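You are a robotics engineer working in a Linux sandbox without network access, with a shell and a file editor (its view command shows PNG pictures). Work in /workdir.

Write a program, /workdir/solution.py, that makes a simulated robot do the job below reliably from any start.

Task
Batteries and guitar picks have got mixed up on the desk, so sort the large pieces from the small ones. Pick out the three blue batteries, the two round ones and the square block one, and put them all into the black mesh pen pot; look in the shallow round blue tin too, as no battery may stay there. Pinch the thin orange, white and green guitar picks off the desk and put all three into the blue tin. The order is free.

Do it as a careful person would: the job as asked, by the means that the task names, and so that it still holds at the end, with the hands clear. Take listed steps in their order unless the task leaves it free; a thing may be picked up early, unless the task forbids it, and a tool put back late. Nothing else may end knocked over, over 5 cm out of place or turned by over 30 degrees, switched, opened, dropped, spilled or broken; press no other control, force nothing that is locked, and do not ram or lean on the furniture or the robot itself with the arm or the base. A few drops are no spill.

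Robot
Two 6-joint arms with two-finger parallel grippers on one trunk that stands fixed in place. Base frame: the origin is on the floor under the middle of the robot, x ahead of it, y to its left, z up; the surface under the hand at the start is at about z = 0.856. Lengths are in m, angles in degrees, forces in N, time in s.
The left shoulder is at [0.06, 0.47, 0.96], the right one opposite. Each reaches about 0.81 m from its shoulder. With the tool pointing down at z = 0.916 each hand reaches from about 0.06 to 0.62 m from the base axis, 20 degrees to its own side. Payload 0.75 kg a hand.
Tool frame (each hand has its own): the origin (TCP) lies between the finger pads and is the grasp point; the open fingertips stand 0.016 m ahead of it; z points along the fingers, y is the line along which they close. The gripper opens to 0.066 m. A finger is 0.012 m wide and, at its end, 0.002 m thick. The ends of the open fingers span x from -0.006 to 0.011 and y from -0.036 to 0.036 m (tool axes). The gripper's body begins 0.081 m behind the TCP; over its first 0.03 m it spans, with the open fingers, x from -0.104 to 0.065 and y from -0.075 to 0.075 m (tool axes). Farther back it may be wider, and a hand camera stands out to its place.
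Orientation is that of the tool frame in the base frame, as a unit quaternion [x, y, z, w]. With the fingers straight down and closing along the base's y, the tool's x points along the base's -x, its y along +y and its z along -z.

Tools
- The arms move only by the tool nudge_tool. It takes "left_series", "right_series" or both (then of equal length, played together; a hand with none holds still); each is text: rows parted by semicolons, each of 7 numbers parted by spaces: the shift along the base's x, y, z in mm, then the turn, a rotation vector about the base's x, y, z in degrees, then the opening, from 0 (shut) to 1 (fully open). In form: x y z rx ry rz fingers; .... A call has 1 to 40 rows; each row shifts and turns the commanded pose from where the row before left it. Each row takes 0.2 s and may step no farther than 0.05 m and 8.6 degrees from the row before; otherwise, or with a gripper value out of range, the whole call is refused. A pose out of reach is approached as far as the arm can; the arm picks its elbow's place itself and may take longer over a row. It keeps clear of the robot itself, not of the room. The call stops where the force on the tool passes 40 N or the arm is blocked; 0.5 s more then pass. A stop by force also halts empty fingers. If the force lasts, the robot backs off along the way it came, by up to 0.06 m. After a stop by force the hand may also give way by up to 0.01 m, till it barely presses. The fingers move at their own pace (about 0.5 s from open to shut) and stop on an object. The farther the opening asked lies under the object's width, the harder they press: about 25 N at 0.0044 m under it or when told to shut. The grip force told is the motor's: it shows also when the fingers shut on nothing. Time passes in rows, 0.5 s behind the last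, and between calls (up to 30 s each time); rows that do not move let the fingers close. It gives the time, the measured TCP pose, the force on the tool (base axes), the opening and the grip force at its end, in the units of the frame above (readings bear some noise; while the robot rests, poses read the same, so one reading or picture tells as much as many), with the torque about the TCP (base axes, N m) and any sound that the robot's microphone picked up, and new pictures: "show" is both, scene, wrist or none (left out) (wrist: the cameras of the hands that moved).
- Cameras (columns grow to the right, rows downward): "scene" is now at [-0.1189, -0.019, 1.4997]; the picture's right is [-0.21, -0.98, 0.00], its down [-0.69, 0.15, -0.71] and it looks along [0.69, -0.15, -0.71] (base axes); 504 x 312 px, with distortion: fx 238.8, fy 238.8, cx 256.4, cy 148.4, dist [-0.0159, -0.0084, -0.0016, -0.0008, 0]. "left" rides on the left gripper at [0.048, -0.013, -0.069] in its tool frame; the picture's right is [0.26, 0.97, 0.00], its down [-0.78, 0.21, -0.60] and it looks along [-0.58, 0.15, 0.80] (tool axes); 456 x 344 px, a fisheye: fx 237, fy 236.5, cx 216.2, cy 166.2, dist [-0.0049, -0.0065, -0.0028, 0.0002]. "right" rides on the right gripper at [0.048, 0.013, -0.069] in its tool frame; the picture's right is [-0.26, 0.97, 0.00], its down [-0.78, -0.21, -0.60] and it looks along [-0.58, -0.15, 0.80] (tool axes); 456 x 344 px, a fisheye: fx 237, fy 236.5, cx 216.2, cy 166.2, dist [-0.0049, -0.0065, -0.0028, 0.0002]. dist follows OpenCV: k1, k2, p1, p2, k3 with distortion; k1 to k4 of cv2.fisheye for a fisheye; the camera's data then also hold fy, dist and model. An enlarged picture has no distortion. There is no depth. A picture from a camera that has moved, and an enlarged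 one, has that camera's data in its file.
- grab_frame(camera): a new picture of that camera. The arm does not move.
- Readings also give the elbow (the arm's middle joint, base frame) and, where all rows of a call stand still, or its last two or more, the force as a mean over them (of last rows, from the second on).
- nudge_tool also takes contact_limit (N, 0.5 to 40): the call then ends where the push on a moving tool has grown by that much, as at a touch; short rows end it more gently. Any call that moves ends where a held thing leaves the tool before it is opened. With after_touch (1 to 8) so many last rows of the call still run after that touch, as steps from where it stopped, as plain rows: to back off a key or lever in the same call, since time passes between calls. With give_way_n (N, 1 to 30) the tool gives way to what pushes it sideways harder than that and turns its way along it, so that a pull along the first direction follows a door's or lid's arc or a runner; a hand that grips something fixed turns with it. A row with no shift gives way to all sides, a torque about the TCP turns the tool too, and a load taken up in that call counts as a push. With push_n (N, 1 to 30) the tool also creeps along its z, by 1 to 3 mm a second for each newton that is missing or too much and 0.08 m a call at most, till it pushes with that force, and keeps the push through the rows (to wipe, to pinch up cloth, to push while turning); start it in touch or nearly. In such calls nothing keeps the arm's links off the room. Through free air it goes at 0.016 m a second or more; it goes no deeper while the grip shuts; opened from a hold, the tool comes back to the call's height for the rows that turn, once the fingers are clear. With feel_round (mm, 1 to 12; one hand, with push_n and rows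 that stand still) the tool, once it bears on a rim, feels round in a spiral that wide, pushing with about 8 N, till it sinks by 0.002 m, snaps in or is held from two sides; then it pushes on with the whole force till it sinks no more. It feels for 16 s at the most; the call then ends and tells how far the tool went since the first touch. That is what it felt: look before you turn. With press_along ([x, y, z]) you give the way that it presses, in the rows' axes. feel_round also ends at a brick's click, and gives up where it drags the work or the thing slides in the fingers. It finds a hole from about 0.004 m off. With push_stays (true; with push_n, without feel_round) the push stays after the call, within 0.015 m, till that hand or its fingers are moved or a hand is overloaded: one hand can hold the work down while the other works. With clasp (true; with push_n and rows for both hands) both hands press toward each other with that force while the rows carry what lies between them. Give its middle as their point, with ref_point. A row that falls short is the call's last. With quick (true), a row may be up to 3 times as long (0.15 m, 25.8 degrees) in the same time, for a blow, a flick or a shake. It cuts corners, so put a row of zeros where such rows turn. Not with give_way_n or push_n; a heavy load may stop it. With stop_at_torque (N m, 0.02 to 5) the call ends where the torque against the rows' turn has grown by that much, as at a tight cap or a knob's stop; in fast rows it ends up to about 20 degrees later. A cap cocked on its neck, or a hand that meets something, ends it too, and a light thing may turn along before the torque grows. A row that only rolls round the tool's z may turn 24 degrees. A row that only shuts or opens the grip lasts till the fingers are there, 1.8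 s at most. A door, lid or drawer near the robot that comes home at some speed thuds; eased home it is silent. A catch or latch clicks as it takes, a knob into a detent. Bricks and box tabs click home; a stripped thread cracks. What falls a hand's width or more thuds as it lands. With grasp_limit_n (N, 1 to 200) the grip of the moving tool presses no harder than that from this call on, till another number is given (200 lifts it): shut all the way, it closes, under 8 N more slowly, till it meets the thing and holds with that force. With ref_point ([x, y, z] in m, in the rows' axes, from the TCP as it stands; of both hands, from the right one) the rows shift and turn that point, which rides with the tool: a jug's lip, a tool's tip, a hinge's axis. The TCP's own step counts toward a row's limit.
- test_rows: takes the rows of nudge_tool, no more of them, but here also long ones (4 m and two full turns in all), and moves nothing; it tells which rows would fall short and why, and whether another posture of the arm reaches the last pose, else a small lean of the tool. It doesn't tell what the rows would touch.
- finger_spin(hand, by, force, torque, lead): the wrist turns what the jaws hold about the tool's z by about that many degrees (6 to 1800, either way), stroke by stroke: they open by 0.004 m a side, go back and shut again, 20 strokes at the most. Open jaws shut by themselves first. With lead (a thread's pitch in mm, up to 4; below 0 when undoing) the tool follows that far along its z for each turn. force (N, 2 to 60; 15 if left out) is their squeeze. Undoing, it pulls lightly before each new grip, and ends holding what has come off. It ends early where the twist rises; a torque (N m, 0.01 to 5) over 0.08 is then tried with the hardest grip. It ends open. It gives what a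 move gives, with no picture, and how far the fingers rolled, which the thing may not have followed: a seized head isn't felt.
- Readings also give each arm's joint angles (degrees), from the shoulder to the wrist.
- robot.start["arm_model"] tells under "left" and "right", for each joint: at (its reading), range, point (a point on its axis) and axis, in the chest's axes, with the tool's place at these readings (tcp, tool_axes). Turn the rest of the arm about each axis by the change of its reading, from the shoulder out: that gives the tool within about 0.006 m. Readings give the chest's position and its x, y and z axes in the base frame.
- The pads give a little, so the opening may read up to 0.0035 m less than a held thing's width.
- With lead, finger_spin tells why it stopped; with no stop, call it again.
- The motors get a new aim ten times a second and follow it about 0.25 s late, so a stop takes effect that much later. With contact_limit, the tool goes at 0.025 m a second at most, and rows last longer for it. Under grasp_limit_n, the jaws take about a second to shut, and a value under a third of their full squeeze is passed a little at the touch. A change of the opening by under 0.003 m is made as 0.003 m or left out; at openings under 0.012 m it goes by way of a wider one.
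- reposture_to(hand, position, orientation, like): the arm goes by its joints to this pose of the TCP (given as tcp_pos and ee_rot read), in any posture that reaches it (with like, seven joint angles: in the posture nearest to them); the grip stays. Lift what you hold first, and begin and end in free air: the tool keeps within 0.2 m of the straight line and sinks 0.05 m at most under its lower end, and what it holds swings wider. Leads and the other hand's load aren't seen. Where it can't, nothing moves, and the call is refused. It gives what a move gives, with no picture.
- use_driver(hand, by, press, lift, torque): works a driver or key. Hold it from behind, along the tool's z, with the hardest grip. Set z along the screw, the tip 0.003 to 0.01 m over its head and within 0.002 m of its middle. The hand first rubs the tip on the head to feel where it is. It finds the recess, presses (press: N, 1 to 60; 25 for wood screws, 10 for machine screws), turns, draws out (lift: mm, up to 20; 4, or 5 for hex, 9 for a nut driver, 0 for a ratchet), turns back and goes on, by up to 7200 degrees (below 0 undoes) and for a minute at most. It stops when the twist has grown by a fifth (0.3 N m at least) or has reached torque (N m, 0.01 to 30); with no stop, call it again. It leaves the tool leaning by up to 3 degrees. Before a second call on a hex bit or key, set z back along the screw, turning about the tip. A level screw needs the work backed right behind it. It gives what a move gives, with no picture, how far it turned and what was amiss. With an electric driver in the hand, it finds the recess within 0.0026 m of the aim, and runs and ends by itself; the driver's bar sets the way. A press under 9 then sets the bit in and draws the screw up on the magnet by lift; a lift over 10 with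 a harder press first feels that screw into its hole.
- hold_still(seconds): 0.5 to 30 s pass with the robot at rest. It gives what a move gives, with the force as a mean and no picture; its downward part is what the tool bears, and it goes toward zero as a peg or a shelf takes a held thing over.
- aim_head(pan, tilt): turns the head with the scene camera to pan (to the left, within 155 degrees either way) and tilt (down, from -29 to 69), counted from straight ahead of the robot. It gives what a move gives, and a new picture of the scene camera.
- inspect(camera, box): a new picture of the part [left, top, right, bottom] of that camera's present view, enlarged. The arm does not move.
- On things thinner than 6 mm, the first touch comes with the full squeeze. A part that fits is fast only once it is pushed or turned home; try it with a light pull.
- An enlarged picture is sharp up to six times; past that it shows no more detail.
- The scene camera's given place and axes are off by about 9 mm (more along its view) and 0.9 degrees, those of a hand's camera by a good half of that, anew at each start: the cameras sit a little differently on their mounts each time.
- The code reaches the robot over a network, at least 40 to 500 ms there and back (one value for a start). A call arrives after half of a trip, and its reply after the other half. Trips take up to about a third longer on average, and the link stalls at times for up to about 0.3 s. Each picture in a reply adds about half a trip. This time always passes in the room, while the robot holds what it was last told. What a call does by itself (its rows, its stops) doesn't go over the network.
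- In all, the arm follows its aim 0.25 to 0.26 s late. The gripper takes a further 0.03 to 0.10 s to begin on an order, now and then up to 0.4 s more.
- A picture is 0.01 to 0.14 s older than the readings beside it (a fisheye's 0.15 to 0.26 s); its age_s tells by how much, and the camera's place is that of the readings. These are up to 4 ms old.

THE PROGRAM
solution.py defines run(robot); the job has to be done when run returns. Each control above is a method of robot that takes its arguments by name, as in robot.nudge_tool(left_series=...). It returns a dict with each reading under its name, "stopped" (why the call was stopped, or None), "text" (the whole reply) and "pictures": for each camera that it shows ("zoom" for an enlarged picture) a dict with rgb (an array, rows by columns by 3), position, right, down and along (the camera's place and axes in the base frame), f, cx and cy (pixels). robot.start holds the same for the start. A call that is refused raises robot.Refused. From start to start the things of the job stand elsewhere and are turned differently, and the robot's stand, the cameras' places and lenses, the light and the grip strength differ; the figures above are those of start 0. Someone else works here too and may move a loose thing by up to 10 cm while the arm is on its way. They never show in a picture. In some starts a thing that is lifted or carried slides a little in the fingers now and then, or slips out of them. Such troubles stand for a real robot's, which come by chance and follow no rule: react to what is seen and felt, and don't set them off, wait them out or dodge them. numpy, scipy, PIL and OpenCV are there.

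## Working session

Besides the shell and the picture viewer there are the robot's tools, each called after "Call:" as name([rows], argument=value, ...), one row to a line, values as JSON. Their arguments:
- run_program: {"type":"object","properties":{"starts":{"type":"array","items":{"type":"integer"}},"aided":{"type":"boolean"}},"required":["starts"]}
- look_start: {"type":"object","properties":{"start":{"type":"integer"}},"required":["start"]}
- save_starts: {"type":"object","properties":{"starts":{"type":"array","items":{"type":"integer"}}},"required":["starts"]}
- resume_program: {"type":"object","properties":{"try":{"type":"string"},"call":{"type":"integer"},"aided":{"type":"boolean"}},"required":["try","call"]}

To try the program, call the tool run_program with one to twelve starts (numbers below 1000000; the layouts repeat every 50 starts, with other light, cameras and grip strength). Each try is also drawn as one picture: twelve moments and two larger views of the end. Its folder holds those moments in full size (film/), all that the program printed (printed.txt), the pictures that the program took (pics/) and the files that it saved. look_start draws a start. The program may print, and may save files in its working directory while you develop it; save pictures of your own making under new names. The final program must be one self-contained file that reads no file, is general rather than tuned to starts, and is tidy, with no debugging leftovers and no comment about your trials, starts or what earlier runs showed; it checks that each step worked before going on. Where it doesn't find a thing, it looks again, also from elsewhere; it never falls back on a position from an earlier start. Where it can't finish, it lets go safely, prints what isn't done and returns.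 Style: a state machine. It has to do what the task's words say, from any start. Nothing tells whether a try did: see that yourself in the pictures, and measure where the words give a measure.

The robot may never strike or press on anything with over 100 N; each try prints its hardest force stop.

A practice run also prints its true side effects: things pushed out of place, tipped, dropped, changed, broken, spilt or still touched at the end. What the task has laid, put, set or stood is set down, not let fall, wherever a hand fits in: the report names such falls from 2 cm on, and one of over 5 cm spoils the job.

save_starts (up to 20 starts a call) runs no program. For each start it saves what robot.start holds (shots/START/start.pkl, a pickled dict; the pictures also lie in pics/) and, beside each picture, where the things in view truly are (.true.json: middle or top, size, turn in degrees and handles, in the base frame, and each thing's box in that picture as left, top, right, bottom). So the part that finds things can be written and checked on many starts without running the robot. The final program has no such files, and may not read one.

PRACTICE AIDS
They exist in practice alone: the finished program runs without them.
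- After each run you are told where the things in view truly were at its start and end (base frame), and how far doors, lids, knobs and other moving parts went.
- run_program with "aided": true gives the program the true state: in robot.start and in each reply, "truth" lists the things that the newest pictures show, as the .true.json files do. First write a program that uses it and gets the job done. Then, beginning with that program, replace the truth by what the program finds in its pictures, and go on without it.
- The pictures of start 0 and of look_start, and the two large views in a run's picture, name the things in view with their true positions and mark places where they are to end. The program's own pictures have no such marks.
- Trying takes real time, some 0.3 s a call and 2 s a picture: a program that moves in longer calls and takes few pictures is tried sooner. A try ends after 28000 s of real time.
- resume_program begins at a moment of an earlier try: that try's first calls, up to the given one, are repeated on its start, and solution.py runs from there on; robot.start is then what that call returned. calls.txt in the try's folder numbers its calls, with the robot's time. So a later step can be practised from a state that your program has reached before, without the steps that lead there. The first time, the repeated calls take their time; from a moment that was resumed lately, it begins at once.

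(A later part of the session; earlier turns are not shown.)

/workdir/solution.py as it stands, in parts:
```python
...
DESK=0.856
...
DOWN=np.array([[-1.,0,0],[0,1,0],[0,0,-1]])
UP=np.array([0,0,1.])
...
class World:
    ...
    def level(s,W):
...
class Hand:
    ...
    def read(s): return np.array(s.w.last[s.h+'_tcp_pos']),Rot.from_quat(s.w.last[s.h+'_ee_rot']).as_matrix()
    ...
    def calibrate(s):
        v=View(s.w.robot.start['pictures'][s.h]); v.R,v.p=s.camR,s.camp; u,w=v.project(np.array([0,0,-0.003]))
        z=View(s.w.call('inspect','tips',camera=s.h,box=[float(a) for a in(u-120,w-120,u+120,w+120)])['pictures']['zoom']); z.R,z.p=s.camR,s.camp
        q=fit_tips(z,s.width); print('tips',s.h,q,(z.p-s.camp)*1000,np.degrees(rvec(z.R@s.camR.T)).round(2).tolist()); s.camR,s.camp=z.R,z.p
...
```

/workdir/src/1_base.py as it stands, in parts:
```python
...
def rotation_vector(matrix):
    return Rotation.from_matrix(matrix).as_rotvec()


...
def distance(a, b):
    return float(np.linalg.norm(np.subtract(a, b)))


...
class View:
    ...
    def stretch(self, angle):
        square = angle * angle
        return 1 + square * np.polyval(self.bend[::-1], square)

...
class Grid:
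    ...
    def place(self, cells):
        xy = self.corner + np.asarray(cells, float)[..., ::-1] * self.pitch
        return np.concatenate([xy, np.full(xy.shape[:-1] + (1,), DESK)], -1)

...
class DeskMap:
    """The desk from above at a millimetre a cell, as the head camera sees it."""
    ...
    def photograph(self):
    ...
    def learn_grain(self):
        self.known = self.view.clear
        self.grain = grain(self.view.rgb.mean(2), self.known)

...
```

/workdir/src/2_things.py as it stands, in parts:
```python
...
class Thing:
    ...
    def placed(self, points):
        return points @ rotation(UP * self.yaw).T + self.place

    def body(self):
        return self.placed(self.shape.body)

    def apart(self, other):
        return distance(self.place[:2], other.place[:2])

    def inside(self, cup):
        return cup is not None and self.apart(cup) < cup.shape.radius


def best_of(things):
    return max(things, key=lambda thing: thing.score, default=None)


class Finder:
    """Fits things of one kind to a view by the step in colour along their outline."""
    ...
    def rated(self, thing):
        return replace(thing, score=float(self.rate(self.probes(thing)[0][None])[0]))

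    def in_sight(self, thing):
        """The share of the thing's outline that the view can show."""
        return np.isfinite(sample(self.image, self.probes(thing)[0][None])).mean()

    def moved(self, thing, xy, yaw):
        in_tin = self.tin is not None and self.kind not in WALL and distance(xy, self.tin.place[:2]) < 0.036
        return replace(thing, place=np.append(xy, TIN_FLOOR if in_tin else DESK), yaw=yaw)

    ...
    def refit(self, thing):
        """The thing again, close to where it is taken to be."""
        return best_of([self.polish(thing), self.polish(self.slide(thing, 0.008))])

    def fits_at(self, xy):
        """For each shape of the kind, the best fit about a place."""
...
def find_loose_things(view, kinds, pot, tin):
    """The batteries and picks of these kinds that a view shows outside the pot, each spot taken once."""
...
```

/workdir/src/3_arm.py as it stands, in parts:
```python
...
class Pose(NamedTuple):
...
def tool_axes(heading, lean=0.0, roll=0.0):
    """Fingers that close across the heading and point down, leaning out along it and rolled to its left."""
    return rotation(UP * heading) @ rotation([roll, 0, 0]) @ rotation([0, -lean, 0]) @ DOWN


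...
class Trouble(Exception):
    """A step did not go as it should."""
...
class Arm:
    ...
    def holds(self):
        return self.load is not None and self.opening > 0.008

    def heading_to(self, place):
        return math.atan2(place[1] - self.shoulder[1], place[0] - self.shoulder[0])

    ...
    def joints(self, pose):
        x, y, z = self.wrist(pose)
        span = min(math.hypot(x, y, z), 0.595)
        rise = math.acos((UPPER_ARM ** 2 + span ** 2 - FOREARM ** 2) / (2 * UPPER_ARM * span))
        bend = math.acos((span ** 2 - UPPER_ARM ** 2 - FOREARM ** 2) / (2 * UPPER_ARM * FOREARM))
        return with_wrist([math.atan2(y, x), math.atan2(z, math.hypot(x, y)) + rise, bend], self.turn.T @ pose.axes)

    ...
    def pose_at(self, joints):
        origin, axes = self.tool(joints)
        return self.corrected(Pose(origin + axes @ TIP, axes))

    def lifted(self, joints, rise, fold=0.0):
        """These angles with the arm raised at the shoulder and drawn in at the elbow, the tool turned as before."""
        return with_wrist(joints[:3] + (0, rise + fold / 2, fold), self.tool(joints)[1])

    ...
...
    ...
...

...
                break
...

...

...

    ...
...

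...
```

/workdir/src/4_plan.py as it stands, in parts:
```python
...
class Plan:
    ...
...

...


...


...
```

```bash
            here, origin, axes = joints, next_origin, next_axes
        return self.play_rows(rows, look)

    def swing(self, stops, look=False):
        """Go by the joints through these angles, easing in and out of each."""
        here, path = self.joints(self.pose()), []
        for stop in stops:
            start, end = self.pose_at(here), self.pose_at(stop)
            count = 2 + int(max(distance(start.tip, end.tip) / 0.026, np.abs(stop - here).max() / (5.5 * DEG)))
            path += [here + share * (stop - here) for share in eased(count)]
            here = stop
        return self.follow(path, look)

    def glide(self, goal, look=False, pace=0.008):
        """Go slowly and straight to a pose."""
        tip, axes = self.pose()
        turn = rotation_vector(goal.axes @ axes.T)
        count = 2 + int(max(distance(tip, goal.tip) / pace, np.linalg.norm(turn) / (3 * DEG)))
        return self.follow([self.joints(Pose(tip + share * (goal.tip - tip), rotation(share * turn) @ axes))
                            for share in eased(count)], look)

    def settle(self, goal, tolerance):
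        """Glide to a pose, and again while the readings fall short of it. Returns the distance left."""
        for _ in range(3):
            self.glide(goal)
            if distance(self.pose().tip, goal.tip) < tolerance:
                break
        return distance(self.pose().tip, goal.tip)

    def set_opening(self, opening):
        """The opening that the fingers take with the next move."""
        self.grip = float(np.clip(opening / FULL_OPENING, 0, 1))

    def work_fingers(self, opening):
        self.set_opening(opening)
        self.play_rows([np.zeros(6)] * 3, look=False)

    def locate(self, picture):
        """Turn a picture of the hand's camera into a view on the map, and correct the hand's pose by it."""
        view, pose, read = View.of(picture), self.pose(), self.read()
        view.eye, view.axes = pose.placed(self.camera.tip), pose.axes @ self.camera.axes
        rows, columns = np.indices(view.clear.shape)
        view.clear = np.hypot(columns - view.centre[0], rows - view.centre[1]) < 230
        for part in (finger_points(self.opening, -1), finger_points(self.opening, 1), self.load):
            if part is not None:
                view.clear &= ~view.silhouette(pose.placed(part), 8)
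        self.pairs = self.desk.locate(view)
        if self.pairs is not None:
            axes = view.axes @ self.camera.axes.T
            self.shift, self.turn = view.eye - axes @ self.camera.tip - read.tip, axes @ read.axes.T
        return view

    def look(self):
        return self.locate(self.robot.grab_frame(camera=self.side)["pictures"][self.side])

    def calibrate(self):
        """Find where the camera sits on the hand, from the open fingertips against the desk."""
        view = View.of(self.robot.start["pictures"][self.side])
        view.eye, view.axes = self.camera
        middle = view.project(np.array([0, 0, -0.003]))
        box = [float(edge) for edge in (*middle - 120, *middle + 120)]
        view = View.of(self.robot.inspect(camera=self.side, box=box)["pictures"]["zoom"])
        view.eye, view.axes = self.camera
        fits = fit_fingertips(view, self.opening)
        if fits:
            self.camera = Pose(view.eye, view.axes)
        return fits


E
cat > src/4_plan.py <<'E'
# ---------------------------------------------------------------------------------------------
# Planning: where to take and leave a thing, and the way there

HOVER = 0.04                # over a grasp
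OVER_ALL = 0.135            # a height at which nothing on the desk is in the way
CARRY_HEIGHT = 0.042
RACKS = 0.76                # where they begin, in x


def clearance(points, thing, hollow=False, any_height=False):
    """The distance of the nearest point from a thing, or from its wall alone; below 0 inside."""
    local = (points - thing.place) @ rotation(UP * thing.yaw)
    side = np.hypot(*np.maximum(np.abs(local[:, :2]) - thing.shape.half, 0).T) - thing.shape.radius
    if hollow:
        side = np.maximum(-side - WALL[thing.kind], side - 0.012)
    if any_height:
        return side.min()
    above = local[:, 2] - thing.shape.height
    return (np.hypot(np.maximum(side, 0), np.maximum(above, 0)) + np.minimum(np.maximum(side, above), 0)).min()


def hand_points(opening, load=None):
    return np.concatenate([both_fingers(opening), HOUSING] + ([] if load is None else [load]))


@dataclass(frozen=True, eq=False)
class Plan:
    """A pose in which to shut or open the fingers, and the straight way into it from above."""

    arm: Arm
    about: Thing             # the thing to take, or what to leave it in
    pose: Pose
    way: np.ndarray          # the step back along the way for each metre of height
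    hover: float             # the height at which the way begins
    opening: float
    cost: float
    grip: tuple = None

    def at(self, height):
        return Pose(self.pose.tip + self.way * height, self.pose.axes)

    def aimed_at(self, thing):
        """The same plan for the thing as it has now been seen."""
        turn = rotation(UP * (thing.yaw - self.about.yaw))
        pose = Pose(thing.place + turn @ (self.pose.tip - self.about.place), turn @ self.pose.axes)
        return replace(self, about=thing, pose=pose, way=turn @ self.way)

    def overhead(self, height):
        """A pose from which to look first: back along the fingers, nothing of hand or load under that height."""
        arm, pose = self.arm, self.at(self.hover)
        rise = max(DESK + height - pose.placed(hand_points(self.opening, arm.load))[:, 2].min(), 0)
        return within_reach(arm, Pose(pose.tip + rise * pose.axes[:, 2] / pose.axes[2, 2], pose.axes))


def within_reach(arm, pose):
    """The pose, drawn in toward the shoulder as far as needed."""
    x, y, z = arm.wrist(pose)
    excess = max(1 - math.sqrt(max(0.57 ** 2 - z ** 2, 0.01)) / math.hypot(x, y), 0)
    return Pose(pose.tip - excess * np.array([x, y, 0]), pose.axes)


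def posture_cost(plan, limit):
    """Grows as the arm nears full stretch or the wrist its limits."""
    arm, poses = plan.arm, (plan.pose, plan.at(plan.hover))
    stretch = max(map(arm.stretch, poses))
    if stretch > limit:
        return math.inf
    swivel, bend, roll = np.abs(arm.joints(plan.pose)[3:]) / DEG
    if swivel > 80 or not 15 < bend < 120 or roll > 150:
        return math.inf
    return (max(stretch - 0.545, 0) / 0.025) ** 2 + (max(roll - 45, 0) / 60) ** 2


def crowding_cost(plan, load, things, cup, wanted):
    """Grows as hand or load come nearer than wanted to the desk, the things or the wall of the cup."""
    points = hand_points(plan.opening, load)
    room = min(plan.pose.placed(HOUSING)[:, 2].min() - DESK - 0.015, RACKS - plan.pose.placed(points)[:, 0].max())
    for height in (0, plan.hover / 4, plan.hover / 2, plan.hover):
        placed = plan.at(height).placed(points)
        room = min([room] + [clearance(placed, thing, thing is cup) for thing in things])
    if cup is not None and cup is plan.about:
        room = min(room, clearance(plan.pose.placed(load), cup, hollow=True, any_height=True))
    return math.inf if room < -0.003 else (2.5 * max(1 - room / wanted, 0)) ** 2


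def cheapest(plans, limit, crowding):
    """The plan with the lowest cost once its posture and crowding are added, or None."""
    best = None
    for plan in sorted(plans, key=lambda plan: plan.cost):
        bound = math.inf if best is None else best.cost
        if plan.cost >= bound:
            break
        cost = plan.cost + posture_cost(plan, limit)
        if cost < bound:
            cost += crowding(plan)
        if cost < bound:
            best = replace(plan, cost=cost)
    return best


def plan_grasp(arm, thing, others, tin, failed, limit):
    """The best way for this arm to take a thing; `failed` counts the grips that have missed."""
    is_pick = thing.kind in PICKS
    rolls = (0,) if is_pick else (0, -8, 8, -16, 16, -24, 24) if thing.kind is CELL else (0, -8, 8)
    easy_lean = 20 if thing.kind is BLOCK else 5
    plans = []
    for grip, flip, lean, roll in product(thing.shape.grips, (-90, 90), range(-20, 50, 5), rolls):
        direction, width, cost = grip
        heading = thing.yaw + direction + flip * DEG
        if math.cos(heading - arm.heading_to(thing.place)) < -0.45:
            continue
        axes = tool_axes(heading, lean * DEG, roll * DEG)
        ends = np.array(list(product((-0.005, 0.005), (-width / 2, width / 2), (0,)))) @ axes.T
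        if is_pick:
            tip = thing.place - ends[ends[:, 2] < ends[:, 2].min() + 1e-6].mean(0)
        else:
            tip = thing.place + UP * max(thing.shape.grip_height, 0.0005 - ends[:, 2].min())
        cost += ((lean - easy_lean) / 25) ** 2 + (roll / 10) ** 2 + 1.5 * failed[thing.kind, grip]
        for (way, way_cost), (gap, gap_cost) in product(((UP, 0), (axes[:, 2] / axes[2, 2], 0.1)),
                                                        ((0.007, 0), (0.004, 1.5))):
            plans.append(Plan(arm, thing, Pose(tip, axes), way, HOVER, width + 2 * gap,
                              cost + way_cost + gap_cost, grip))
    cup = tin if thing.inside(tin) else None
    return cheapest(plans, limit, lambda plan: crowding_cost(plan, None, others, cup, 0.015))


def plan_release(arm, load, width, cup, others, spots, limit):
    """The best way to lower a load into the pot or the tin, there away from the spots already taken."""
    opening = width + 0.007
    points = np.concatenate([both_fingers(opening), load])
    rim = DESK + cup.shape.height
    plans = []
    for lean, swing in product(range(0, 66, 5), (0, -20, 20, -45, 45)):
        heading = arm.heading_to(cup.place) + swing * DEG
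        axes = tool_axes(heading, lean * DEG)
        turned = points @ axes.T
        lowest = turned[:, 2].min()
        cost = (lean / 35) ** 2 + (swing / 40) ** 2
        if cup.kind is POT:
            places = product((-0.008, -0.002, 0.004, 0.01), (0,), rim + np.array([-24, -18, -12, -6, 0, 8]) / 1000)
        else:
            places = product((-0.008, 0, 0.008, 0.014), (-0.006, 0, 0.006), (TIN_FLOOR + 0.005 - lowest,))
            cost += (np.ptp((load @ axes.T)[:, 2]) / 0.01) ** 2
        for ahead, aside, z in places:
            tip = np.append(cup.place[:2], z) + rotation(UP * heading) @ (ahead, aside, 0)
            if cup.kind is POT:
                extra = (z - rim + 0.024) / 0.012
            else:
                extra = sum(max(1 - distance(tip[:2], spot) / 0.025, 0) for spot in spots)
            plans.append(Plan(arm, cup, Pose(tip, axes), UP, rim + 0.014 - lowest - z, opening, cost + extra))
    return cheapest(plans, limit, lambda plan: crowding_cost(plan, load, others + [cup], cup, 0.011))


def plan_set_down(grasp, width, toward, others, limit):
    """A way to stand a held thing on the bare front of the desk as it stood, as near a point as can be."""
    arm, thing = grasp.arm, grasp.about
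    plans = []
    for x, y, turn in product((0.34, 0.38, 0.42, 0.46), np.linspace(-0.24, 0.24, 17), range(-180, 180, 20)):
        there = replace(thing, place=np.array([x, y, DESK + 0.002]), yaw=thing.yaw + turn * DEG)
        room = min((there.apart(other) - other.shape.radius for other in others), default=1)
        if room > 0.045:
            cost = distance(there.place, toward) / 0.01 + max(0.09 - room, 0) / 0.01
            plans.append(replace(grasp.aimed_at(there), opening=width + 0.012, cost=cost))
    return cheapest(plans, limit, lambda plan: crowding_cost(plan, arm.load, others, None, 0.02))


def plan_route(arm, goal, things, height, shun=None):
    """Joint angles to pass on the way to a pose, clear of the things and at least so high.

    A load is kept over the desk and from passing over the thing to shun.
    """
    points = hand_points(max(arm.opening, arm.grip * FULL_OPENING), arm.load)
    start, end = arm.joints(arm.pose()), arm.joints(goal)

    def margins(joints):
        """What is left to spare from the things, from the height, and for the load from above."""
        pose = arm.pose_at(joints)
        placed = pose.placed(points)
        room = min([RACKS - placed[:, 0].max()] + [clearance(placed, thing) for thing in things])
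        over = [0] if arm.load is None else [pose.tip[0] - 0.32, pose.tip[1] + 0.28]
        if shun is not None:
            over.append(clearance(pose.tip[None], shun, any_height=True) - 0.04)
        return pose.tip, np.array([room - 0.035, placed[:, 2].min() - DESK - height, min(over)])

    ends = [margins(start), margins(end)]
    known = {}

    def shortfall(a, b):
        """How far the margins drop below zero on a leg; near the route's ends they may be as low as there."""
        key = a.tobytes() + b.tobytes()
        if key not in known:
            known[key] = 0
            for share in np.linspace(0, 1, 2 + int(np.abs(b - a)[:3].max() / (1.5 * DEG))):
                tip, spare = margins(a + share * (b - a))
                allowed = np.min([there + np.array([0.2, 0.6, 0]) * distance(tip, place) for place, there in ends], 0)
                known[key] = max(known[key], ((np.minimum(allowed, 0) - 0.003 - spare) * (3, 1, 0.5)).max())
        return known[key]

    def ways_out(joints):
        return [joints] + [arm.lifted(joints, rise * DEG, fold * DEG)
                           for rise, fold in product((0, 3, 6, 10, 15), (0, 20, 45)) if rise or fold]

    def length(route):
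        tips = [arm.pose_at(joints).tip for joints in route]
        return sum(distance(a, b) + 0.02 * (distance(a, b) > 0) for a, b in zip(tips, tips[1:]))

    best, least = None, math.inf
    for route in sorted(([start, a, b, end] for a, b in product(ways_out(start), ways_out(end))), key=length):
        worst = max(shortfall(*route[:2]), shortfall(*route[2:]))
        if worst < least:
            worst = max(worst, shortfall(*route[1:3]))
        if worst < least:
            best, least = route, worst
        if least <= 0:
            break
    return [b for a, b in zip(best, best[1:]) if b is not a]


E
cat > dev/lib.py <<'E'
import sys,pickle,json,time,glob,os
exec(''.join(open(f).read() for f in sorted(glob.glob('/workdir/src/[1-5]_*.py'))))
np.set_printoptions(precision=1,suppress=True,linewidth=200)
def truth_things(tr):
    T=[]
    for t in tr:
        k={'aa battery':CELL,'pen pot':POT,'block battery':BLOCK,'guitar pick':PICKS[0],'pick tin':TIN}.get(t['name'])
        if k: T.append(Thing(k,k.shapes[0],np.array(t['centre'][:2]+[t['foot_top_z'][0]]),t['yaw']*DEG))
    return T
E
cat > dev/p1.py <<'E'
exec(open('dev/lib.py').read())
class R: pass
def desc(p):
    if p is None: return 'None'
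    z=p.pose.axes[:,2]; y=p.pose.axes[:,1]
    return '%.1f(lean %.0f roll %.0f st %.0f z %.0f)'%(p.cost,np.degrees(np.arccos(-z[2])),np.degrees(np.arcsin(y[2])),1000*max(p.arm.stretch(p.pose),p.arm.stretch(p.at(p.hover))),(p.pose.tip[2]-DESK)*1000)
tmax=0
for s in range(30):
    r=R(); r.start=pickle.load(open(f'shots/{s}/start.pkl','rb')); arms=[Arm(r,h,None) for h in('left','right')]
    tr={}
    for f in glob.glob(f'shots/{s}/pics/*.true.json'):
        for t in json.load(open(f))['things']: tr[t['name'],tuple(t['centre'])]=t
    T=truth_things(tr.values()); pot=[t for t in T if t.kind is POT][0]; tin=[t for t in T if t.kind is TIN][0]
    for t in T:
        if t.kind in WALL: continue
        o=[x for x in T if x is not t and (t.kind in BATTERIES or x.kind not in BATTERIES)]; cup=pot if t.kind in BATTERIES else tin; res=[]
        t0=time.time()
        for a in arms:
            g=plan_grasp(a,t,o,tin,Counter(),0.578)
            if g: 
                rl=plan_release(a,g.pose.own(t.body()),g.grip[1],cup,[x for x in o if x is not cup],[],0.578); res.append((g.cost+(rl.cost if rl else 30),a.side,g,rl))
        tmax=max(tmax,time.time()-t0)
        b=min(res,key=lambda x:x[0]) if res else None
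        if b is None or b[0]>8 or b[2].cost>3.5 or s<2: print(s,t.kind.name[:5],t.place[:2]*1000,b and (b[1],desc(b[2]),desc(b[3])))
print(tmax)
E
python dev/p1.py
```

```text
0 round [430.   0.] ('left', '3.5(lean 13 roll 8 st 564 z 7)', '5.0(lean 50 roll 0 st 542 z 100)')
0 round [ 591. -163.] ('right', '0.9(lean 25 roll 0 st 553 z 3)', '6.8(lean 55 roll 0 st 526 z 100)')
0 block [429. 226.] ('left', '0.4(lean 15 roll 0 st 457 z 28)', '4.4(lean 45 roll 0 st 556 z 100)')
0 orang [410. 142.] ('left', '0.0(lean 5 roll 0 st 493 z 0)', '1.1(lean 15 roll 0 st 562 z 13)')
0 orang [ 374. -119.] ('right', '0.0(lean 5 roll 0 st 487 z 0)', '1.1(lean 15 roll 0 st 562 z 13)')
0 orang [ 423. -235.] ('right', '0.0(lean 5 roll 0 st 447 z 0)', '1.1(lean 15 roll 0 st 562 z 13)')
1 round [430. -50.] ('right', '2.2(lean 8 roll -8 st 560 z 7)', '3.7(lean 40 roll 0 st 545 z 94)')
1 round [ 429. -379.] ('right', '0.0(lean 5 roll 0 st 394 z 3)', '4.4(lean 40 roll 0 st 544 z 94)')
1 block [475. 125.] ('left', '0.0(lean 20 roll 0 st 512 z 28)', '5.6(lean 55 roll 0 st 558 z 108)')
1 orang [529.  30.] ('left', '1.3(lean 30 roll 0 st 556 z 2)', '1.1(lean 30 roll 0 st 559 z 11)')
1 orang [ 401. -254.] ('right', '0.2(lean 0 roll 0 st 432 z 0)', '0.5(lean 10 roll 0 st 544 z 12)')
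1 orang [ 515. -124.] ('right', '0.4(lean 20 roll 0 st 546 z 2)', '0.3(lean 15 roll 0 st 533 z 12)')
2 round [430.   0.] ('left', '3.5(lean 13 roll 8 st 564 z 7)', '5.0(lean 50 roll 0 st 542 z 100)')
3 round [430.   0.] ('left', '3.5(lean 13 roll 8 st 564 z 7)', '5.0(lean 50 roll 0 st 542 z 100)')
4 block [591. 119.] ('left', '6.3(lean 21 roll -8 st 572 z 28)', '2.4(lean 25 roll 0 st 556 z 94)')
8 round [430.   0.] ('left', '3.5(lean 13 roll 8 st 564 z 7)', '5.0(lean 50 roll 0 st 542 z 100)')
9 round [430.   0.] ('left', '3.5(lean 13 roll 8 st 564 z 7)', '5.0(lean 50 roll 0 st 542 z 100)')
11 round [430.   0.] ('left', '3.5(lean 13 roll 8 st 564 z 7)', '5.0(lean 50 roll 0 st 542 z 100)')
12 round [430.   0.] ('left', '3.5(lean 13 roll 8 st 564 z 7)', '5.0(lean 50 roll 0 st 542 z 100)')
13 round [430.   0.] ('left', '3.5(lean 13 roll 8 st 564 z 7)', '5.0(lean 50 roll 0 st 542 z 100)')
14 round [430.   0.] ('left', '3.5(lean 13 roll 8 st 564 z 7)', '5.0(lean 50 roll 0 st 542 z 100)')
15 round [430.   0.] ('left', '3.5(lean 13 roll 8 st 564 z 7)', '5.0(lean 50 roll 0 st 542 z 100)')
16 round [430.   0.] ('left', '3.5(lean 13 roll 8 st 564 z 7)', '5.0(lean 50 roll 0 st 542 z 100)')
17 round [430.   0.] ('left', '3.5(lean 13 roll 8 st 564 z 7)', '5.0(lean 50 roll 0 st 542 z 100)')
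18 round [430.   0.] ('left', '3.5(lean 13 roll 8 st 564 z 7)', '5.0(lean 50 roll 0 st 542 z 100)')
19 round [430.   0.] ('left', '3.5(lean 13 roll 8 st 564 z 7)', '5.0(lean 50 roll 0 st 542 z 100)')
20 round [430.   0.] ('left', '3.5(lean 13 roll 8 st 564 z 7)', '5.0(lean 50 roll 0 st 542 z 100)')
21 round [430.   0.] ('left', '3.5(lean 13 roll 8 st 564 z 7)', '5.0(lean 50 roll 0 st 542 z 100)')
22 round [430.   0.] ('left', '3.5(lean 13 roll 8 st 564 z 7)', '5.0(lean 50 roll 0 st 542 z 100)')
23 round [430.   0.] ('left', '3.5(lean 13 roll 8 st 564 z 7)', '5.0(lean 50 roll 0 st 542 z 100)')
25 round [430.   0.] ('left', '3.5(lean 13 roll 8 st 564 z 7)', '5.0(lean 50 roll 0 st 542 z 100)')
26 round [430.   0.] ('left', '3.5(lean 13 roll 8 st 564 z 7)', '5.0(lean 50 roll 0 st 542 z 100)')
28 round [430.   0.] ('left', '3.5(lean 13 roll 8 st 564 z 7)', '5.0(lean 50 roll 0 st 542 z 100)')
0.9024612903594971
```

```bash
cd /workdir && cat > src/5_job.py <<'E'
# ---------------------------------------------------------------------------------------------
# The job

PLANNED_STRETCH = 0.578     # of the arm, when planning from afar ...
FULL_STRETCH = 0.588        # ... and once the hand has been located on the spot
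MOST_TRIES = 6              # for each thing
MOST_TROUBLES = 12
LOOKOUTS = ((0.44, 0.06), (0.56, 0.14), (0.40, 0.28), (0.55, 0.28))     # for the left hand; mirrored for the right


class State(Enum):
    PREPARE = auto()        # map the desk and calibrate the hands
    SURVEY = auto()         # find the things with the head camera
    CHOOSE = auto()         # decide what to do next
    SEARCH = auto()         # look for missing things with a hand's camera
    APPROACH = auto()       # go over the chosen thing and see that all is still in place
    GRASP = auto()          # go down, shut the fingers and lift
    CARRY = auto()          # go over the pot or the tin and see that it is still in place
    RELEASE = auto()        # lower the thing into it and let go
    SET_DOWN = auto()       # put a thing that cannot be delivered on the desk, for the other hand
    RECOVER = auto()        # get clear after trouble
    FINISH = auto()         # park and report
    DONE = auto()


class Job:
    def __init__(self, robot):
        self.robot = robot
        self.desk = DeskMap(robot)
        self.arms = [Arm(robot, side, self.desk) for side in ("left", "right")]
        self.pot = self.tin = None
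        self.loose = []                 # things still to be moved
        self.spots = []                 # where picks lie in the tin
        self.delivered, self.tries, self.failed = Counter(), Counter(), Counter()
        self.troubles = 0
        self.prepared = False
        self.surveyed = False           # nothing has been moved since the last survey
        self.lookouts, self.sought = [], None
        self.grasp_plan = self.release_plan = None

    def run(self):
        state = State.PREPARE
        while state is not State.DONE:
            try:
                state = getattr(self, state.name.lower())()
            except (Trouble, self.robot.Refused) as trouble:
                print("Trouble: %s." % trouble)
                self.troubles += 1
                state = State.RECOVER if self.troubles < 2 * MOST_TROUBLES else self.give_up()

    # What is known

    def things(self, without=None):
        return [thing for thing in (self.pot, self.tin, *self.loose) if thing not in (None, without)]

    def cup_for(self, kind):
        return self.pot if kind in BATTERIES else self.tin

    def missing(self):
        known = Counter(thing.kind for thing in self.things()) + self.delivered
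        return [kind for kind in (POT, TIN, *BATTERIES, *PICKS) if known[kind] < kind.count]

    def recognise(self, view, kinds):
        """Add the things of these kinds that a view shows and that are not known yet."""
        if POT in kinds:
            self.pot = best_of(Finder(view, POT).search())
        if TIN in kinds:
            self.tin = best_of(Finder(view, TIN, self.pot).search())
        for thing in find_loose_things(view, [kind for kind in kinds if kind not in WALL], self.pot, self.tin):
            if thing.kind in PICKS and thing.inside(self.tin):
                self.delivered[thing.kind] = 1
            elif not any(other.kind is thing.kind and other.apart(thing) < 0.02 for other in self.loose):
                self.loose.append(thing)
        for kind in (*BATTERIES, *PICKS):
            room = kind.count - sum(thing.kind is kind for thing in self.loose)
            self.delivered[kind] = max(min(self.delivered[kind], room), 0)

    def seen_again(self, thing, view, least_in_sight=0.4):
        """The thing as a hand's view shows it; as it was if the view cannot tell; None if it is gone."""
        finder = Finder(view, thing.kind, None if thing.kind is TIN else self.pot, self.tin)
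        if finder.in_sight(thing) < least_in_sight:
            return thing
        fit = finder.refit(thing)
        return fit if fit.score > thing.kind.least - 0.25 else None

    def block_as_it_lies(self, block, view):
        """One view can't tell a standing block from a lying one; a hand's and the head's together can."""
        near, far = (Finder(each, BLOCK, self.pot, self.tin) for each in (view, self.desk.view))
        return max(near.fits_at(block.place[:2]) + [block], key=lambda fit: near.rated(fit).score
                   + far.rated(fit).score + 0.05 * (fit.shape is BLOCK.shapes[0]))

    def update(self, old, new):
        self.pot, self.tin = (new if cup is old else cup for cup in (self.pot, self.tin))
        self.loose = [new if thing is old else thing for thing in self.loose]

    # Moves

    def travel(self, arm, goal, look=False):
        """Go through free air; an empty hand flies over everything, a load is kept low."""
        height = OVER_ALL if arm.load is None else CARRY_HEIGHT
        shun = self.pot if arm.load is not None and self.grasp_plan.about.kind in PICKS else None
        return arm.swing(plan_route(arm, goal, self.things(), height, shun), look)

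    def park(self, arms):
        for arm in arms:
            goal = Pose(np.array([0.35, 0.47 * arm.sign, 1.1]), DOWN)
            if distance(arm.pose().tip, goal.tip) > 0.06:
                self.travel(arm, goal)

    def make_room_for(self, arm):
        self.park(other for other in self.arms if other is not arm)

    def go_and_look(self, arm, x, y):
        """Look at the desk from over a spot, given for the left hand."""
        self.make_room_for(arm)
        tip = np.array([x, y * arm.sign, DESK + OVER_ALL])
        lean = np.interp(distance(tip[:2], arm.shoulder[:2]), (0.48, 0.62), (0, 25 * DEG))
        arm.set_opening(FULL_OPENING)
        return self.travel(arm, within_reach(arm, Pose(tip, tool_axes(0.6 * arm.heading_to(tip), lean))), look=True)

    def home_in(self, plan, heights):
        """Go down a plan's way, aiming anew at each height. Returns the plan, or None if its thing has moved."""
        for height in heights:
            thing = self.seen_again(plan.about, plan.arm.glide(plan.at(height), look=True))
            if thing is None or thing.apart(plan.about) > 0.009:
                plan.arm.glide(plan.at(plan.hover))
                return None
            self.update(plan.about, thing)
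            plan = plan.aimed_at(thing)
        return plan

    def touch_desk(self, plan):
        """Press the fingertips lightly on the desk about a pick. Tells whether they are in place."""
        arm, press = plan.arm, 0.003 + 0.001 * min(self.failed[plan.about.kind], 2)
        for _ in range(4):
            goal = Pose(plan.pose.tip - UP * press, plan.pose.axes)
            arm.glide(goal, look=True, pace=0.004)
            pose = arm.pose()
            off = (pose.tip - plan.pose.tip) * (1, 1, 0) @ plan.pose.axes
            ends = pose.placed(np.array(list(product((-0.005, 0.005), (-0.012, 0.012), (0,)))))[:, 2] - DESK
            higher_finger = max(ends[::2].min(), ends[1::2].min())
            if abs(off[0]) > 0.0028 or abs(off[1]) > 0.005:
                arm.glide(plan.at(0.008), look=True)
            elif higher_finger < 0.0009 and pose.tip[2] - goal.tip[2] > 0.0012:
                return True
            elif higher_finger < 0:
                press += 0.002
        return False

    def let_go(self, plan):
        """Lower the load along the rest of a plan's way, open the fingers and draw them out."""
        arm = plan.arm
        arm.glide(plan.at(0.4 * plan.hover))
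        if arm.settle(plan.pose, 0.003) > 0.008:
            arm.glide(plan.at(plan.hover))
            raise Trouble("the load does not go down into its place")
        arm.load = None
        arm.work_fingers(plan.opening)
        arm.glide(plan.at(plan.hover))

    # States

    def prepare(self):
        self.park(self.arms)
        self.desk.photograph()
        self.desk.learn_grain()
        sightings = []
        for arm in self.arms:
            for x, y in ((0.38, 0.19), (0.35, 0.27), (0.42, 0.22), (0.33, 0.14), (0.46, 0.27)):
                self.go_and_look(arm, x, y)
                if arm.calibrate():
                    view = arm.look()
                    if arm.pairs is not None:
                        sightings.append((view, *arm.pairs))
                        break
            else:
                print("The %s hand's camera could not be calibrated." % arm.side)
        if sightings:
            self.desk.level(sightings)
        self.prepared = True
        return State.SURVEY

    def survey(self):
        self.park(self.arms)
        self.desk.photograph()
        self.desk.learn_grain()
        self.loose = []
        self.recognise(self.desk.view, (POT, TIN, *BATTERIES, *PICKS))
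        self.surveyed = True
        self.lookouts = list(product(self.arms, LOOKOUTS)) if self.missing() != self.sought else []
        return State.CHOOSE

    def choose(self):
        if self.missing() and self.lookouts:
            return State.SEARCH
        in_tin = [thing for thing in self.loose if thing.inside(self.tin)]
        for thing in sorted(self.loose, key=lambda t: (t not in in_tin, t.kind in PICKS, t.kind is BLOCK)):
            if self.cup_for(thing.kind) and self.tries[thing.kind] < MOST_TRIES * thing.kind.count:
                self.grasp_plan = self.best_grasp(thing)
                if self.grasp_plan is not None:
                    return State.APPROACH
        return State.FINISH if self.surveyed else State.SURVEY

    def best_grasp(self, thing):
        """The grasp by the hand that has it easiest; one that must hand the thing over comes last."""
        cup, plans = self.cup_for(thing.kind), []
        for arm in self.arms:
            grasp = plan_grasp(arm, thing, self.things(thing), self.tin, self.failed, PLANNED_STRETCH)
            if grasp is not None:
                others = [other for other in self.things(thing) if other is not cup]
                release = plan_release(arm, grasp.pose.own(thing.body()), grasp.grip[1], cup, others, self.spots,
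                                       PLANNED_STRETCH)
                plans.append(replace(grasp, cost=grasp.cost + (30 if release is None else release.cost)))
        return min(plans, key=lambda plan: plan.cost, default=None)

    def search(self):
        arm, (x, y) = self.lookouts.pop(0)
        view = self.go_and_look(arm, x, y)
        if arm.pairs is not None:
            self.recognise(view, self.missing())
        if not self.lookouts:
            self.sought = self.missing()
        return State.CHOOSE

    def approach(self):
        plan = self.grasp_plan
        arm, thing = plan.arm, plan.about
        self.tries[thing.kind] += 1
        self.make_room_for(arm)
        arm.set_opening(plan.opening)
        view = self.travel(arm, plan.overhead(OVER_ALL), look=True)
        seen = self.seen_again(self.block_as_it_lies(thing, view) if thing.kind is BLOCK else thing, view)
        nearby = [other for other in self.things(thing) if other.apart(thing) < 0.22 and other.kind not in PICKS]
        if seen is None or not self.surveyed and any(self.seen_again(n, view, 0.7) is None for n in nearby):
            return State.SURVEY
        self.update(thing, seen)
        self.grasp_plan = plan_grasp(arm, seen, self.things(seen), self.tin, self.failed, FULL_STRETCH)
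        if self.grasp_plan is None:
            return State.CHOOSE
        arm.set_opening(self.grasp_plan.opening)
        self.travel(arm, self.grasp_plan.at(HOVER + 0.02))
        return State.GRASP

    def grasp(self):
        self.surveyed = False
        plan = self.home_in(self.grasp_plan, (HOVER, 0.02, 0.008))
        if plan is None:
            return State.SURVEY
        arm, thing = plan.arm, plan.about
        if self.touch_desk(plan) if thing.kind in PICKS else arm.settle(plan.pose, 0.002) < 0.005:
            arm.work_fingers(0)
            if abs(arm.opening + 0.001 - plan.grip[1]) < (0.008 if thing.kind in PICKS else 0.004):
                self.grasp_plan = plan
                self.loose.remove(thing)
                arm.load = plan.pose.own(thing.body())
                arm.glide(plan.at(HOVER))
                return State.CARRY
            arm.work_fingers(plan.opening)
        print("The %s was not caught." % thing.kind.name)
        self.failed.update((thing.kind, (thing.kind, plan.grip)))
        arm.glide(plan.at(HOVER))
        return State.SURVEY

    def carry(self):
        arm, kind = self.grasp_plan.arm, self.grasp_plan.about.kind
        for _ in range(3):
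            plan = self.best_release(PLANNED_STRETCH) or self.best_release(FULL_STRETCH)
            if plan is None:
                break
            view = self.travel(arm, plan.overhead(OVER_ALL if kind in BATTERIES else CARRY_HEIGHT), look=True)
            cup = self.seen_again(plan.about, view, 0.25)
            if cup is None:
                self.find_cups_again(arm)
                continue
            self.update(plan.about, cup)
            self.release_plan = self.best_release(FULL_STRETCH)
            if self.release_plan is None:
                break
            return State.RELEASE
        return State.SET_DOWN

    def best_release(self, limit):
        arm, cup = self.grasp_plan.arm, self.cup_for(self.grasp_plan.about.kind)
        return cup and plan_release(arm, arm.load, arm.opening + 0.001, cup, self.things(cup), self.spots, limit)

    def find_cups_again(self, arm):
        """Take the load out of the head camera's way, and find pot and tin anew."""
        tip = np.array([0.36, 0.27 * arm.sign, max(arm.pose().tip[2], DESK + 0.09)])
        self.travel(arm, Pose(tip, tool_axes(arm.heading_to(tip), 20 * DEG)))
        self.desk.photograph()
        self.recognise(self.desk.view, (POT, TIN))

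    def release(self):
        plan, kind = self.release_plan, self.grasp_plan.about.kind
        arm = plan.arm
        self.travel(arm, plan.at(plan.hover + 0.01))
        plan = self.home_in(plan, (plan.hover,))
        if plan is None:
            self.find_cups_again(arm)
            raise Trouble("the %s has moved" % self.release_plan.about.kind.name)
        spot = plan.pose.placed(arm.load).mean(0)[:2]
        self.let_go(plan)
        view = self.travel(arm, plan.overhead(OVER_ALL if kind in BATTERIES else 0.07), look=True)
        if kind in BATTERIES:
            self.delivered[kind] += 1
            return State.CHOOSE if self.seen_again(self.pot, view) else State.SURVEY
        pick = best_of(Finder(view, kind, None, self.tin).fits_at(spot))
        if pick.score < 0.4 or not pick.inside(self.tin):
            return State.SURVEY
        self.delivered[kind] = 1
        self.spots.append(pick.place[:2])
        return State.CHOOSE

    def set_down(self):
        arm = self.grasp_plan.arm
        toward = np.array([0.34, -0.1 * arm.sign, DESK])
        plan = plan_set_down(self.grasp_plan, arm.opening, toward, self.things(), PLANNED_STRETCH)
        plan = plan or replace(self.grasp_plan, opening=arm.opening + 0.012)
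        self.travel(arm, plan.at(plan.hover + 0.02), look=True)
        arm.glide(plan.at(plan.hover), look=True)
        self.let_go(plan)
        return State.SURVEY

    def recover(self):
        self.surveyed = False
        for arm in self.arms:
            if not arm.holds():
                arm.load = None
            if arm.pose().tip[2] < DESK + OVER_ALL:
                arm.swing([arm.lifted(arm.joints(arm.pose()), (4 if arm.load is None else 2) * DEG)])
        if any(arm.holds() for arm in self.arms):
            return State.CARRY if self.troubles < MOST_TROUBLES else State.SET_DOWN
        if self.troubles >= MOST_TROUBLES:
            return State.FINISH
        return State.SURVEY if self.prepared else State.PREPARE

    def finish(self):
        self.park(self.arms)
        self.report()
        return State.DONE

    def give_up(self):
        """When the arms can no longer be moved as wanted: let go and report."""
        for arm in self.arms:
            if arm.holds():
                arm.load = None
                try:
                    arm.work_fingers(arm.opening + 0.01)
                except (Trouble, self.robot.Refused):
                    print("The %s hand could not let go." % arm.side)
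        self.report()
        return State.DONE

    def report(self):
        undone = [kind for kind in (*BATTERIES, *PICKS) if self.delivered[kind] < kind.count]
        for kind in undone:
            print("Not done: %d %s not seen to go into the %s." % (
                kind.count - self.delivered[kind], kind.name, (POT if kind in BATTERIES else TIN).name))
        if not undone:
            print("The batteries are in the pen pot and the picks are in the tin.")


def run(robot):
    Job(robot).run()
E
cat > dev/wrap.py <<'E'


# ===== development logging =====
import pickle, time as _time, traceback as _tb
np.set_printoptions(precision=1, suppress=True, linewidth=200)
_LOG, _TXT = [], []
def _say(*a):
    _TXT.append('[%d] ' % len(_LOG) + ' '.join(str(x) for x in a))
_print = print
def print(*a):
    _say('>>>', *a); _print('[%d]' % len(_LOG), *a)
class _Proxy:
    def __init__(s, r): s._r = r; s.start = r.start; s.Refused = r.Refused; s.truth = {}; s.t = 0
    def __getattr__(s, n):
        def f(**kw):
            try: r = getattr(s._r, n)(**kw)
            except s._r.Refused as e:
                _LOG.append((n, kw, str(e))); raise
            _LOG.append((n, kw, r)); s.t = r.get('time', s.t)
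            for l in r['text'].split('\n'):
                if 'sound' in l or 'heard' in l: _say('SOUND', l[:120])
            return r
        return f
def _d(t):
    return 'None' if t is None else '%s%d(%.1f,%.1f,%.0f;%.2f)' % (t.kind.name[:5], t.kind.shapes.index(t.shape), *t.place[:2] * 1000, t.yaw / DEG, t.score)
def _dp(p):
    if p is None: return 'None'
    z = p.pose.axes[:, 2]; y = p.pose.axes[:, 1]
    return '%s c%.1f lean%.0f roll%.0f st%.0f z%.0f op%.0f' % (p.arm.side, p.cost, math.acos(min(-z[2], 1)) / DEG, math.asin(y[2]) / DEG, 1000 * max(p.arm.stretch(p.pose), p.arm.stretch(p.at(p.hover))), (p.pose.tip[2] - DESK) * 1000, p.opening * 1000)
def _hook(cls, name, after):
    f = getattr(cls, name)
    def g(s, *a, **k):
        r = f(s, *a, **k); after(s, r, *a, **k); return r
    setattr(cls, name, g)
def _state(name):
    f = getattr(Job, name)
    def g(s):
        _say('==', name.upper(), 't=%.0f' % s.robot.t); r = f(s)
        if name in ('survey', 'search'): _say('   ', [_d(t) for t in s.things()], 'missing', [k.name for k in s.missing()])
        if name in ('choose', 'approach') and r in (State.APPROACH, State.GRASP): _say('   ', _d(s.grasp_plan.about), _dp(s.grasp_plan))
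        if name == 'carry' and r is State.RELEASE: _say('   ', _d(s.release_plan.about), _dp(s.release_plan))
        _SEQ.append(name[:2] if name != 'search' else 'SEARCH'); return r
    setattr(Job, name, g)
_SEQ = []
for _s in State:
    if _s is not State.DONE: _state(_s.name.lower())
def _moved(s, goal, tag):
    p = s.pose(); _say('  %s %s tip' % (s.side[0], tag), (p.tip - UP * DESK) * 1000, 'err', (p.tip - goal.tip) * 1000, 'rot', rotation_vector(p.axes @ goal.axes.T) / DEG, 'F', np.array(s.reply[s.side + '_force']), 'w %.1f' % (s.opening * 1000))
_hook(Arm, 'glide', lambda s, r, goal, **k: _moved(s, goal, 'glide'))
_hook(Job, 'travel', lambda s, r, arm, goal, **k: _moved(arm, goal, 'travel'))
_hook(Arm, 'swing', lambda s, r, stops, *a: _say('  swing', [np.round((s.pose_at(q).tip - UP * DESK) * 1000).astype(int).tolist() for q in stops]) if len(stops) > 1 else 0)
_hook(Arm, 'locate', lambda s, r, pic: _say('    fix', s.pairs and len(s.pairs[0]), 'shift', s.shift * 1000, 'turn', rotation_vector(s.turn) / DEG))
_hook(Arm, 'work_fingers', lambda s, r, o: _say('  fingers %.1f -> %.1f' % (o * 1000, s.opening * 1000)))
_hook(Arm, 'calibrate', lambda s, r: _say('  calibrate', r, s.camera.tip * 1000))
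_hook(DeskMap, 'level', lambda s, r, a: _say('  tilt', np.round(rotation_vector(s.tilt) / DEG, 2).tolist()))
_hook(Job, 'seen_again', lambda s, r, t, *a: _say('    seen', _d(t), '->', 'unseen' if r is t else _d(r)))
_run = run
def run(robot):
    p = _Proxy(robot); t0 = _time.process_time()
    try: _run(p)
    except Exception:
        _say(_tb.format_exc()); _print(_tb.format_exc()[-600:])
    finally:
        _print(' '.join(_SEQ).replace('ch ap gr ca re', '+'), 't=%.0f cpu=%.0f' % (p.t, _time.process_time() - t0))
        open('trace.txt', 'w').write('\n'.join(_TXT) + '\n')
        if not getattr(robot, 'replay', 0): pickle.dump((robot.start, _LOG), open('log.pkl', 'wb'))
E
cat > dev/build.sh <<'E'
#!/bin/bash
cd /workdir
if [ "$1" = final ]; then cat src/[1-5]_*.py > solution.py; else cat src/[1-5]_*.py dev/wrap.py > solution.py; fi
python -c "import ast;ast.parse(open('solution.py').read())" && wc -l solution.py
E
chmod +x dev/build.sh && dev/build.sh
```

```text
1466 solution.py
```

Call:
run_program(starts=[0], aided=true)

```text
start 0: the program ran to its end; ended at 345 s after 163 calls; force stops 0; side effects: none; picture: runs/010_start0/film.png
truly, at the start (base frame, m): aa battery middle [0.43, 0.0, 0.867], turned -90.0 degrees; pen pot middle [0.545, 0.0, 0.905], turned -90.0 degrees; aa battery middle [0.591, -0.163, 0.863], turned 68.0 degrees; block battery middle [0.429, 0.226, 0.88], turned 32.0 degrees; guitar pick middle [0.41, 0.142, 0.857], turned 144.0 degrees; pick tin middle [0.43, 0.0, 0.867], turned -90.0 degrees; guitar pick middle [0.374, -0.119, 0.857], turned 153.0 degrees; guitar pick middle [0.423, -0.235, 0.857], turned 34.0 degrees; patch cable plug middle [0.613, -0.07, 0.862], turned 180.0 degrees; left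 click button middle [0.621, 0.097, 0.876], slid to -0.0 (shut 0.0, open 0.001); right click button middle [0.626, 0.061, 0.876], slid to -0.0 (shut 0.0, open 0.001)
truly, at the end (base frame, m): aa battery middle [0.557, 0.012, 0.867], turned -45.0 degrees; pen pot middle [0.544, -0.002, 0.905], turned -90.0 degrees; aa battery middle [0.54, -0.003, 0.875], turned 54.0 degrees; block battery middle [0.53, -0.014, 0.903], turned -59.0 degrees; guitar pick middle [0.425, -0.024, 0.861], turned 42.0 degrees; pick tin middle [0.43, 0.0, 0.867], turned -90.0 degrees; guitar pick middle [0.437, 0.007, 0.861], turned 111.0 degrees; guitar pick middle [0.435, 0.005, 0.862], turned 112.0 degrees; Space key middle [0.587, 0.56, 0.873], slid to -0.0 (shut 0.0, open 0.003); right Shift key middle [0.609, 0.434, 0.873], slid to -0.0 (shut 0.0, open 0.003); number pad 0 key middle [0.593, 0.321, 0.873], slid to -0.0 (shut 0.0, open 0.003); Enter key middle [0.628, 0.429, 0.873], slid to -0.0 (shut 0.0, open 0.003); computer keyboard middle [0.633, 0.478, 0.863], turned -88.0 degrees; number pad comma key middle [0.594, 0.274, 0.873], slid to -0.0 (shut 0.0, open 0.003); number pad 3 key middle [0.613, 0.293, 0.873], slid to -0.0 (shut 0.0, open 0.003); number pad 5 key middle [0.631, 0.313, 0.873], slid to -0.0 (shut 0.0, open 0.003)
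truly, parts that move: left click button slides from 0 (shut) to 1 (open) mm: -0 at the start, -0 to -0 on the way, -0 at the end; right click button slides from 0 (shut) to 1 (open) mm: -0 at the start, -0 to -0 on the way, -0 at the end; right Alt key slides from 0 (shut) to 3 (open) mm: -0 at the start, -0 to -0 on the way, -0 at the end; Sys key slides from 0 (shut) to 3 (open) mm: -0 at the start, -0 to -0 on the way, -0 at the end; Menu key slides from 0 (shut) to 3 (open) mm: -0 at the start, -0 to -0 on the way, -0 at the end; Space key slides from 0 (shut) to 3 (open) mm: -0 at the start, -0 to -0 on the way, -0 at the end; dot key slides from 0 (shut) to 3 (open) mm: -0 at the start, -0 to -0 on the way, -0 at the end; slash key slides from 0 (shut) to 3 (open) mm: -0 at the start, -0 to -0 on the way, -0 at the end
[120] Trouble: the right hand has lost its load.
[155] Trouble: the left hand has lost its load.
[163] The batteries are in the pen pot and the picks are in the tin.
pr su ch SEARCH ch SEARCH ch SEARCH ch SEARCH ch SEARCH ch ap gr su ch SEARCH ch SEARCH + ch ap gr su + + + su + + su ch fi t=343 cpu=26
```

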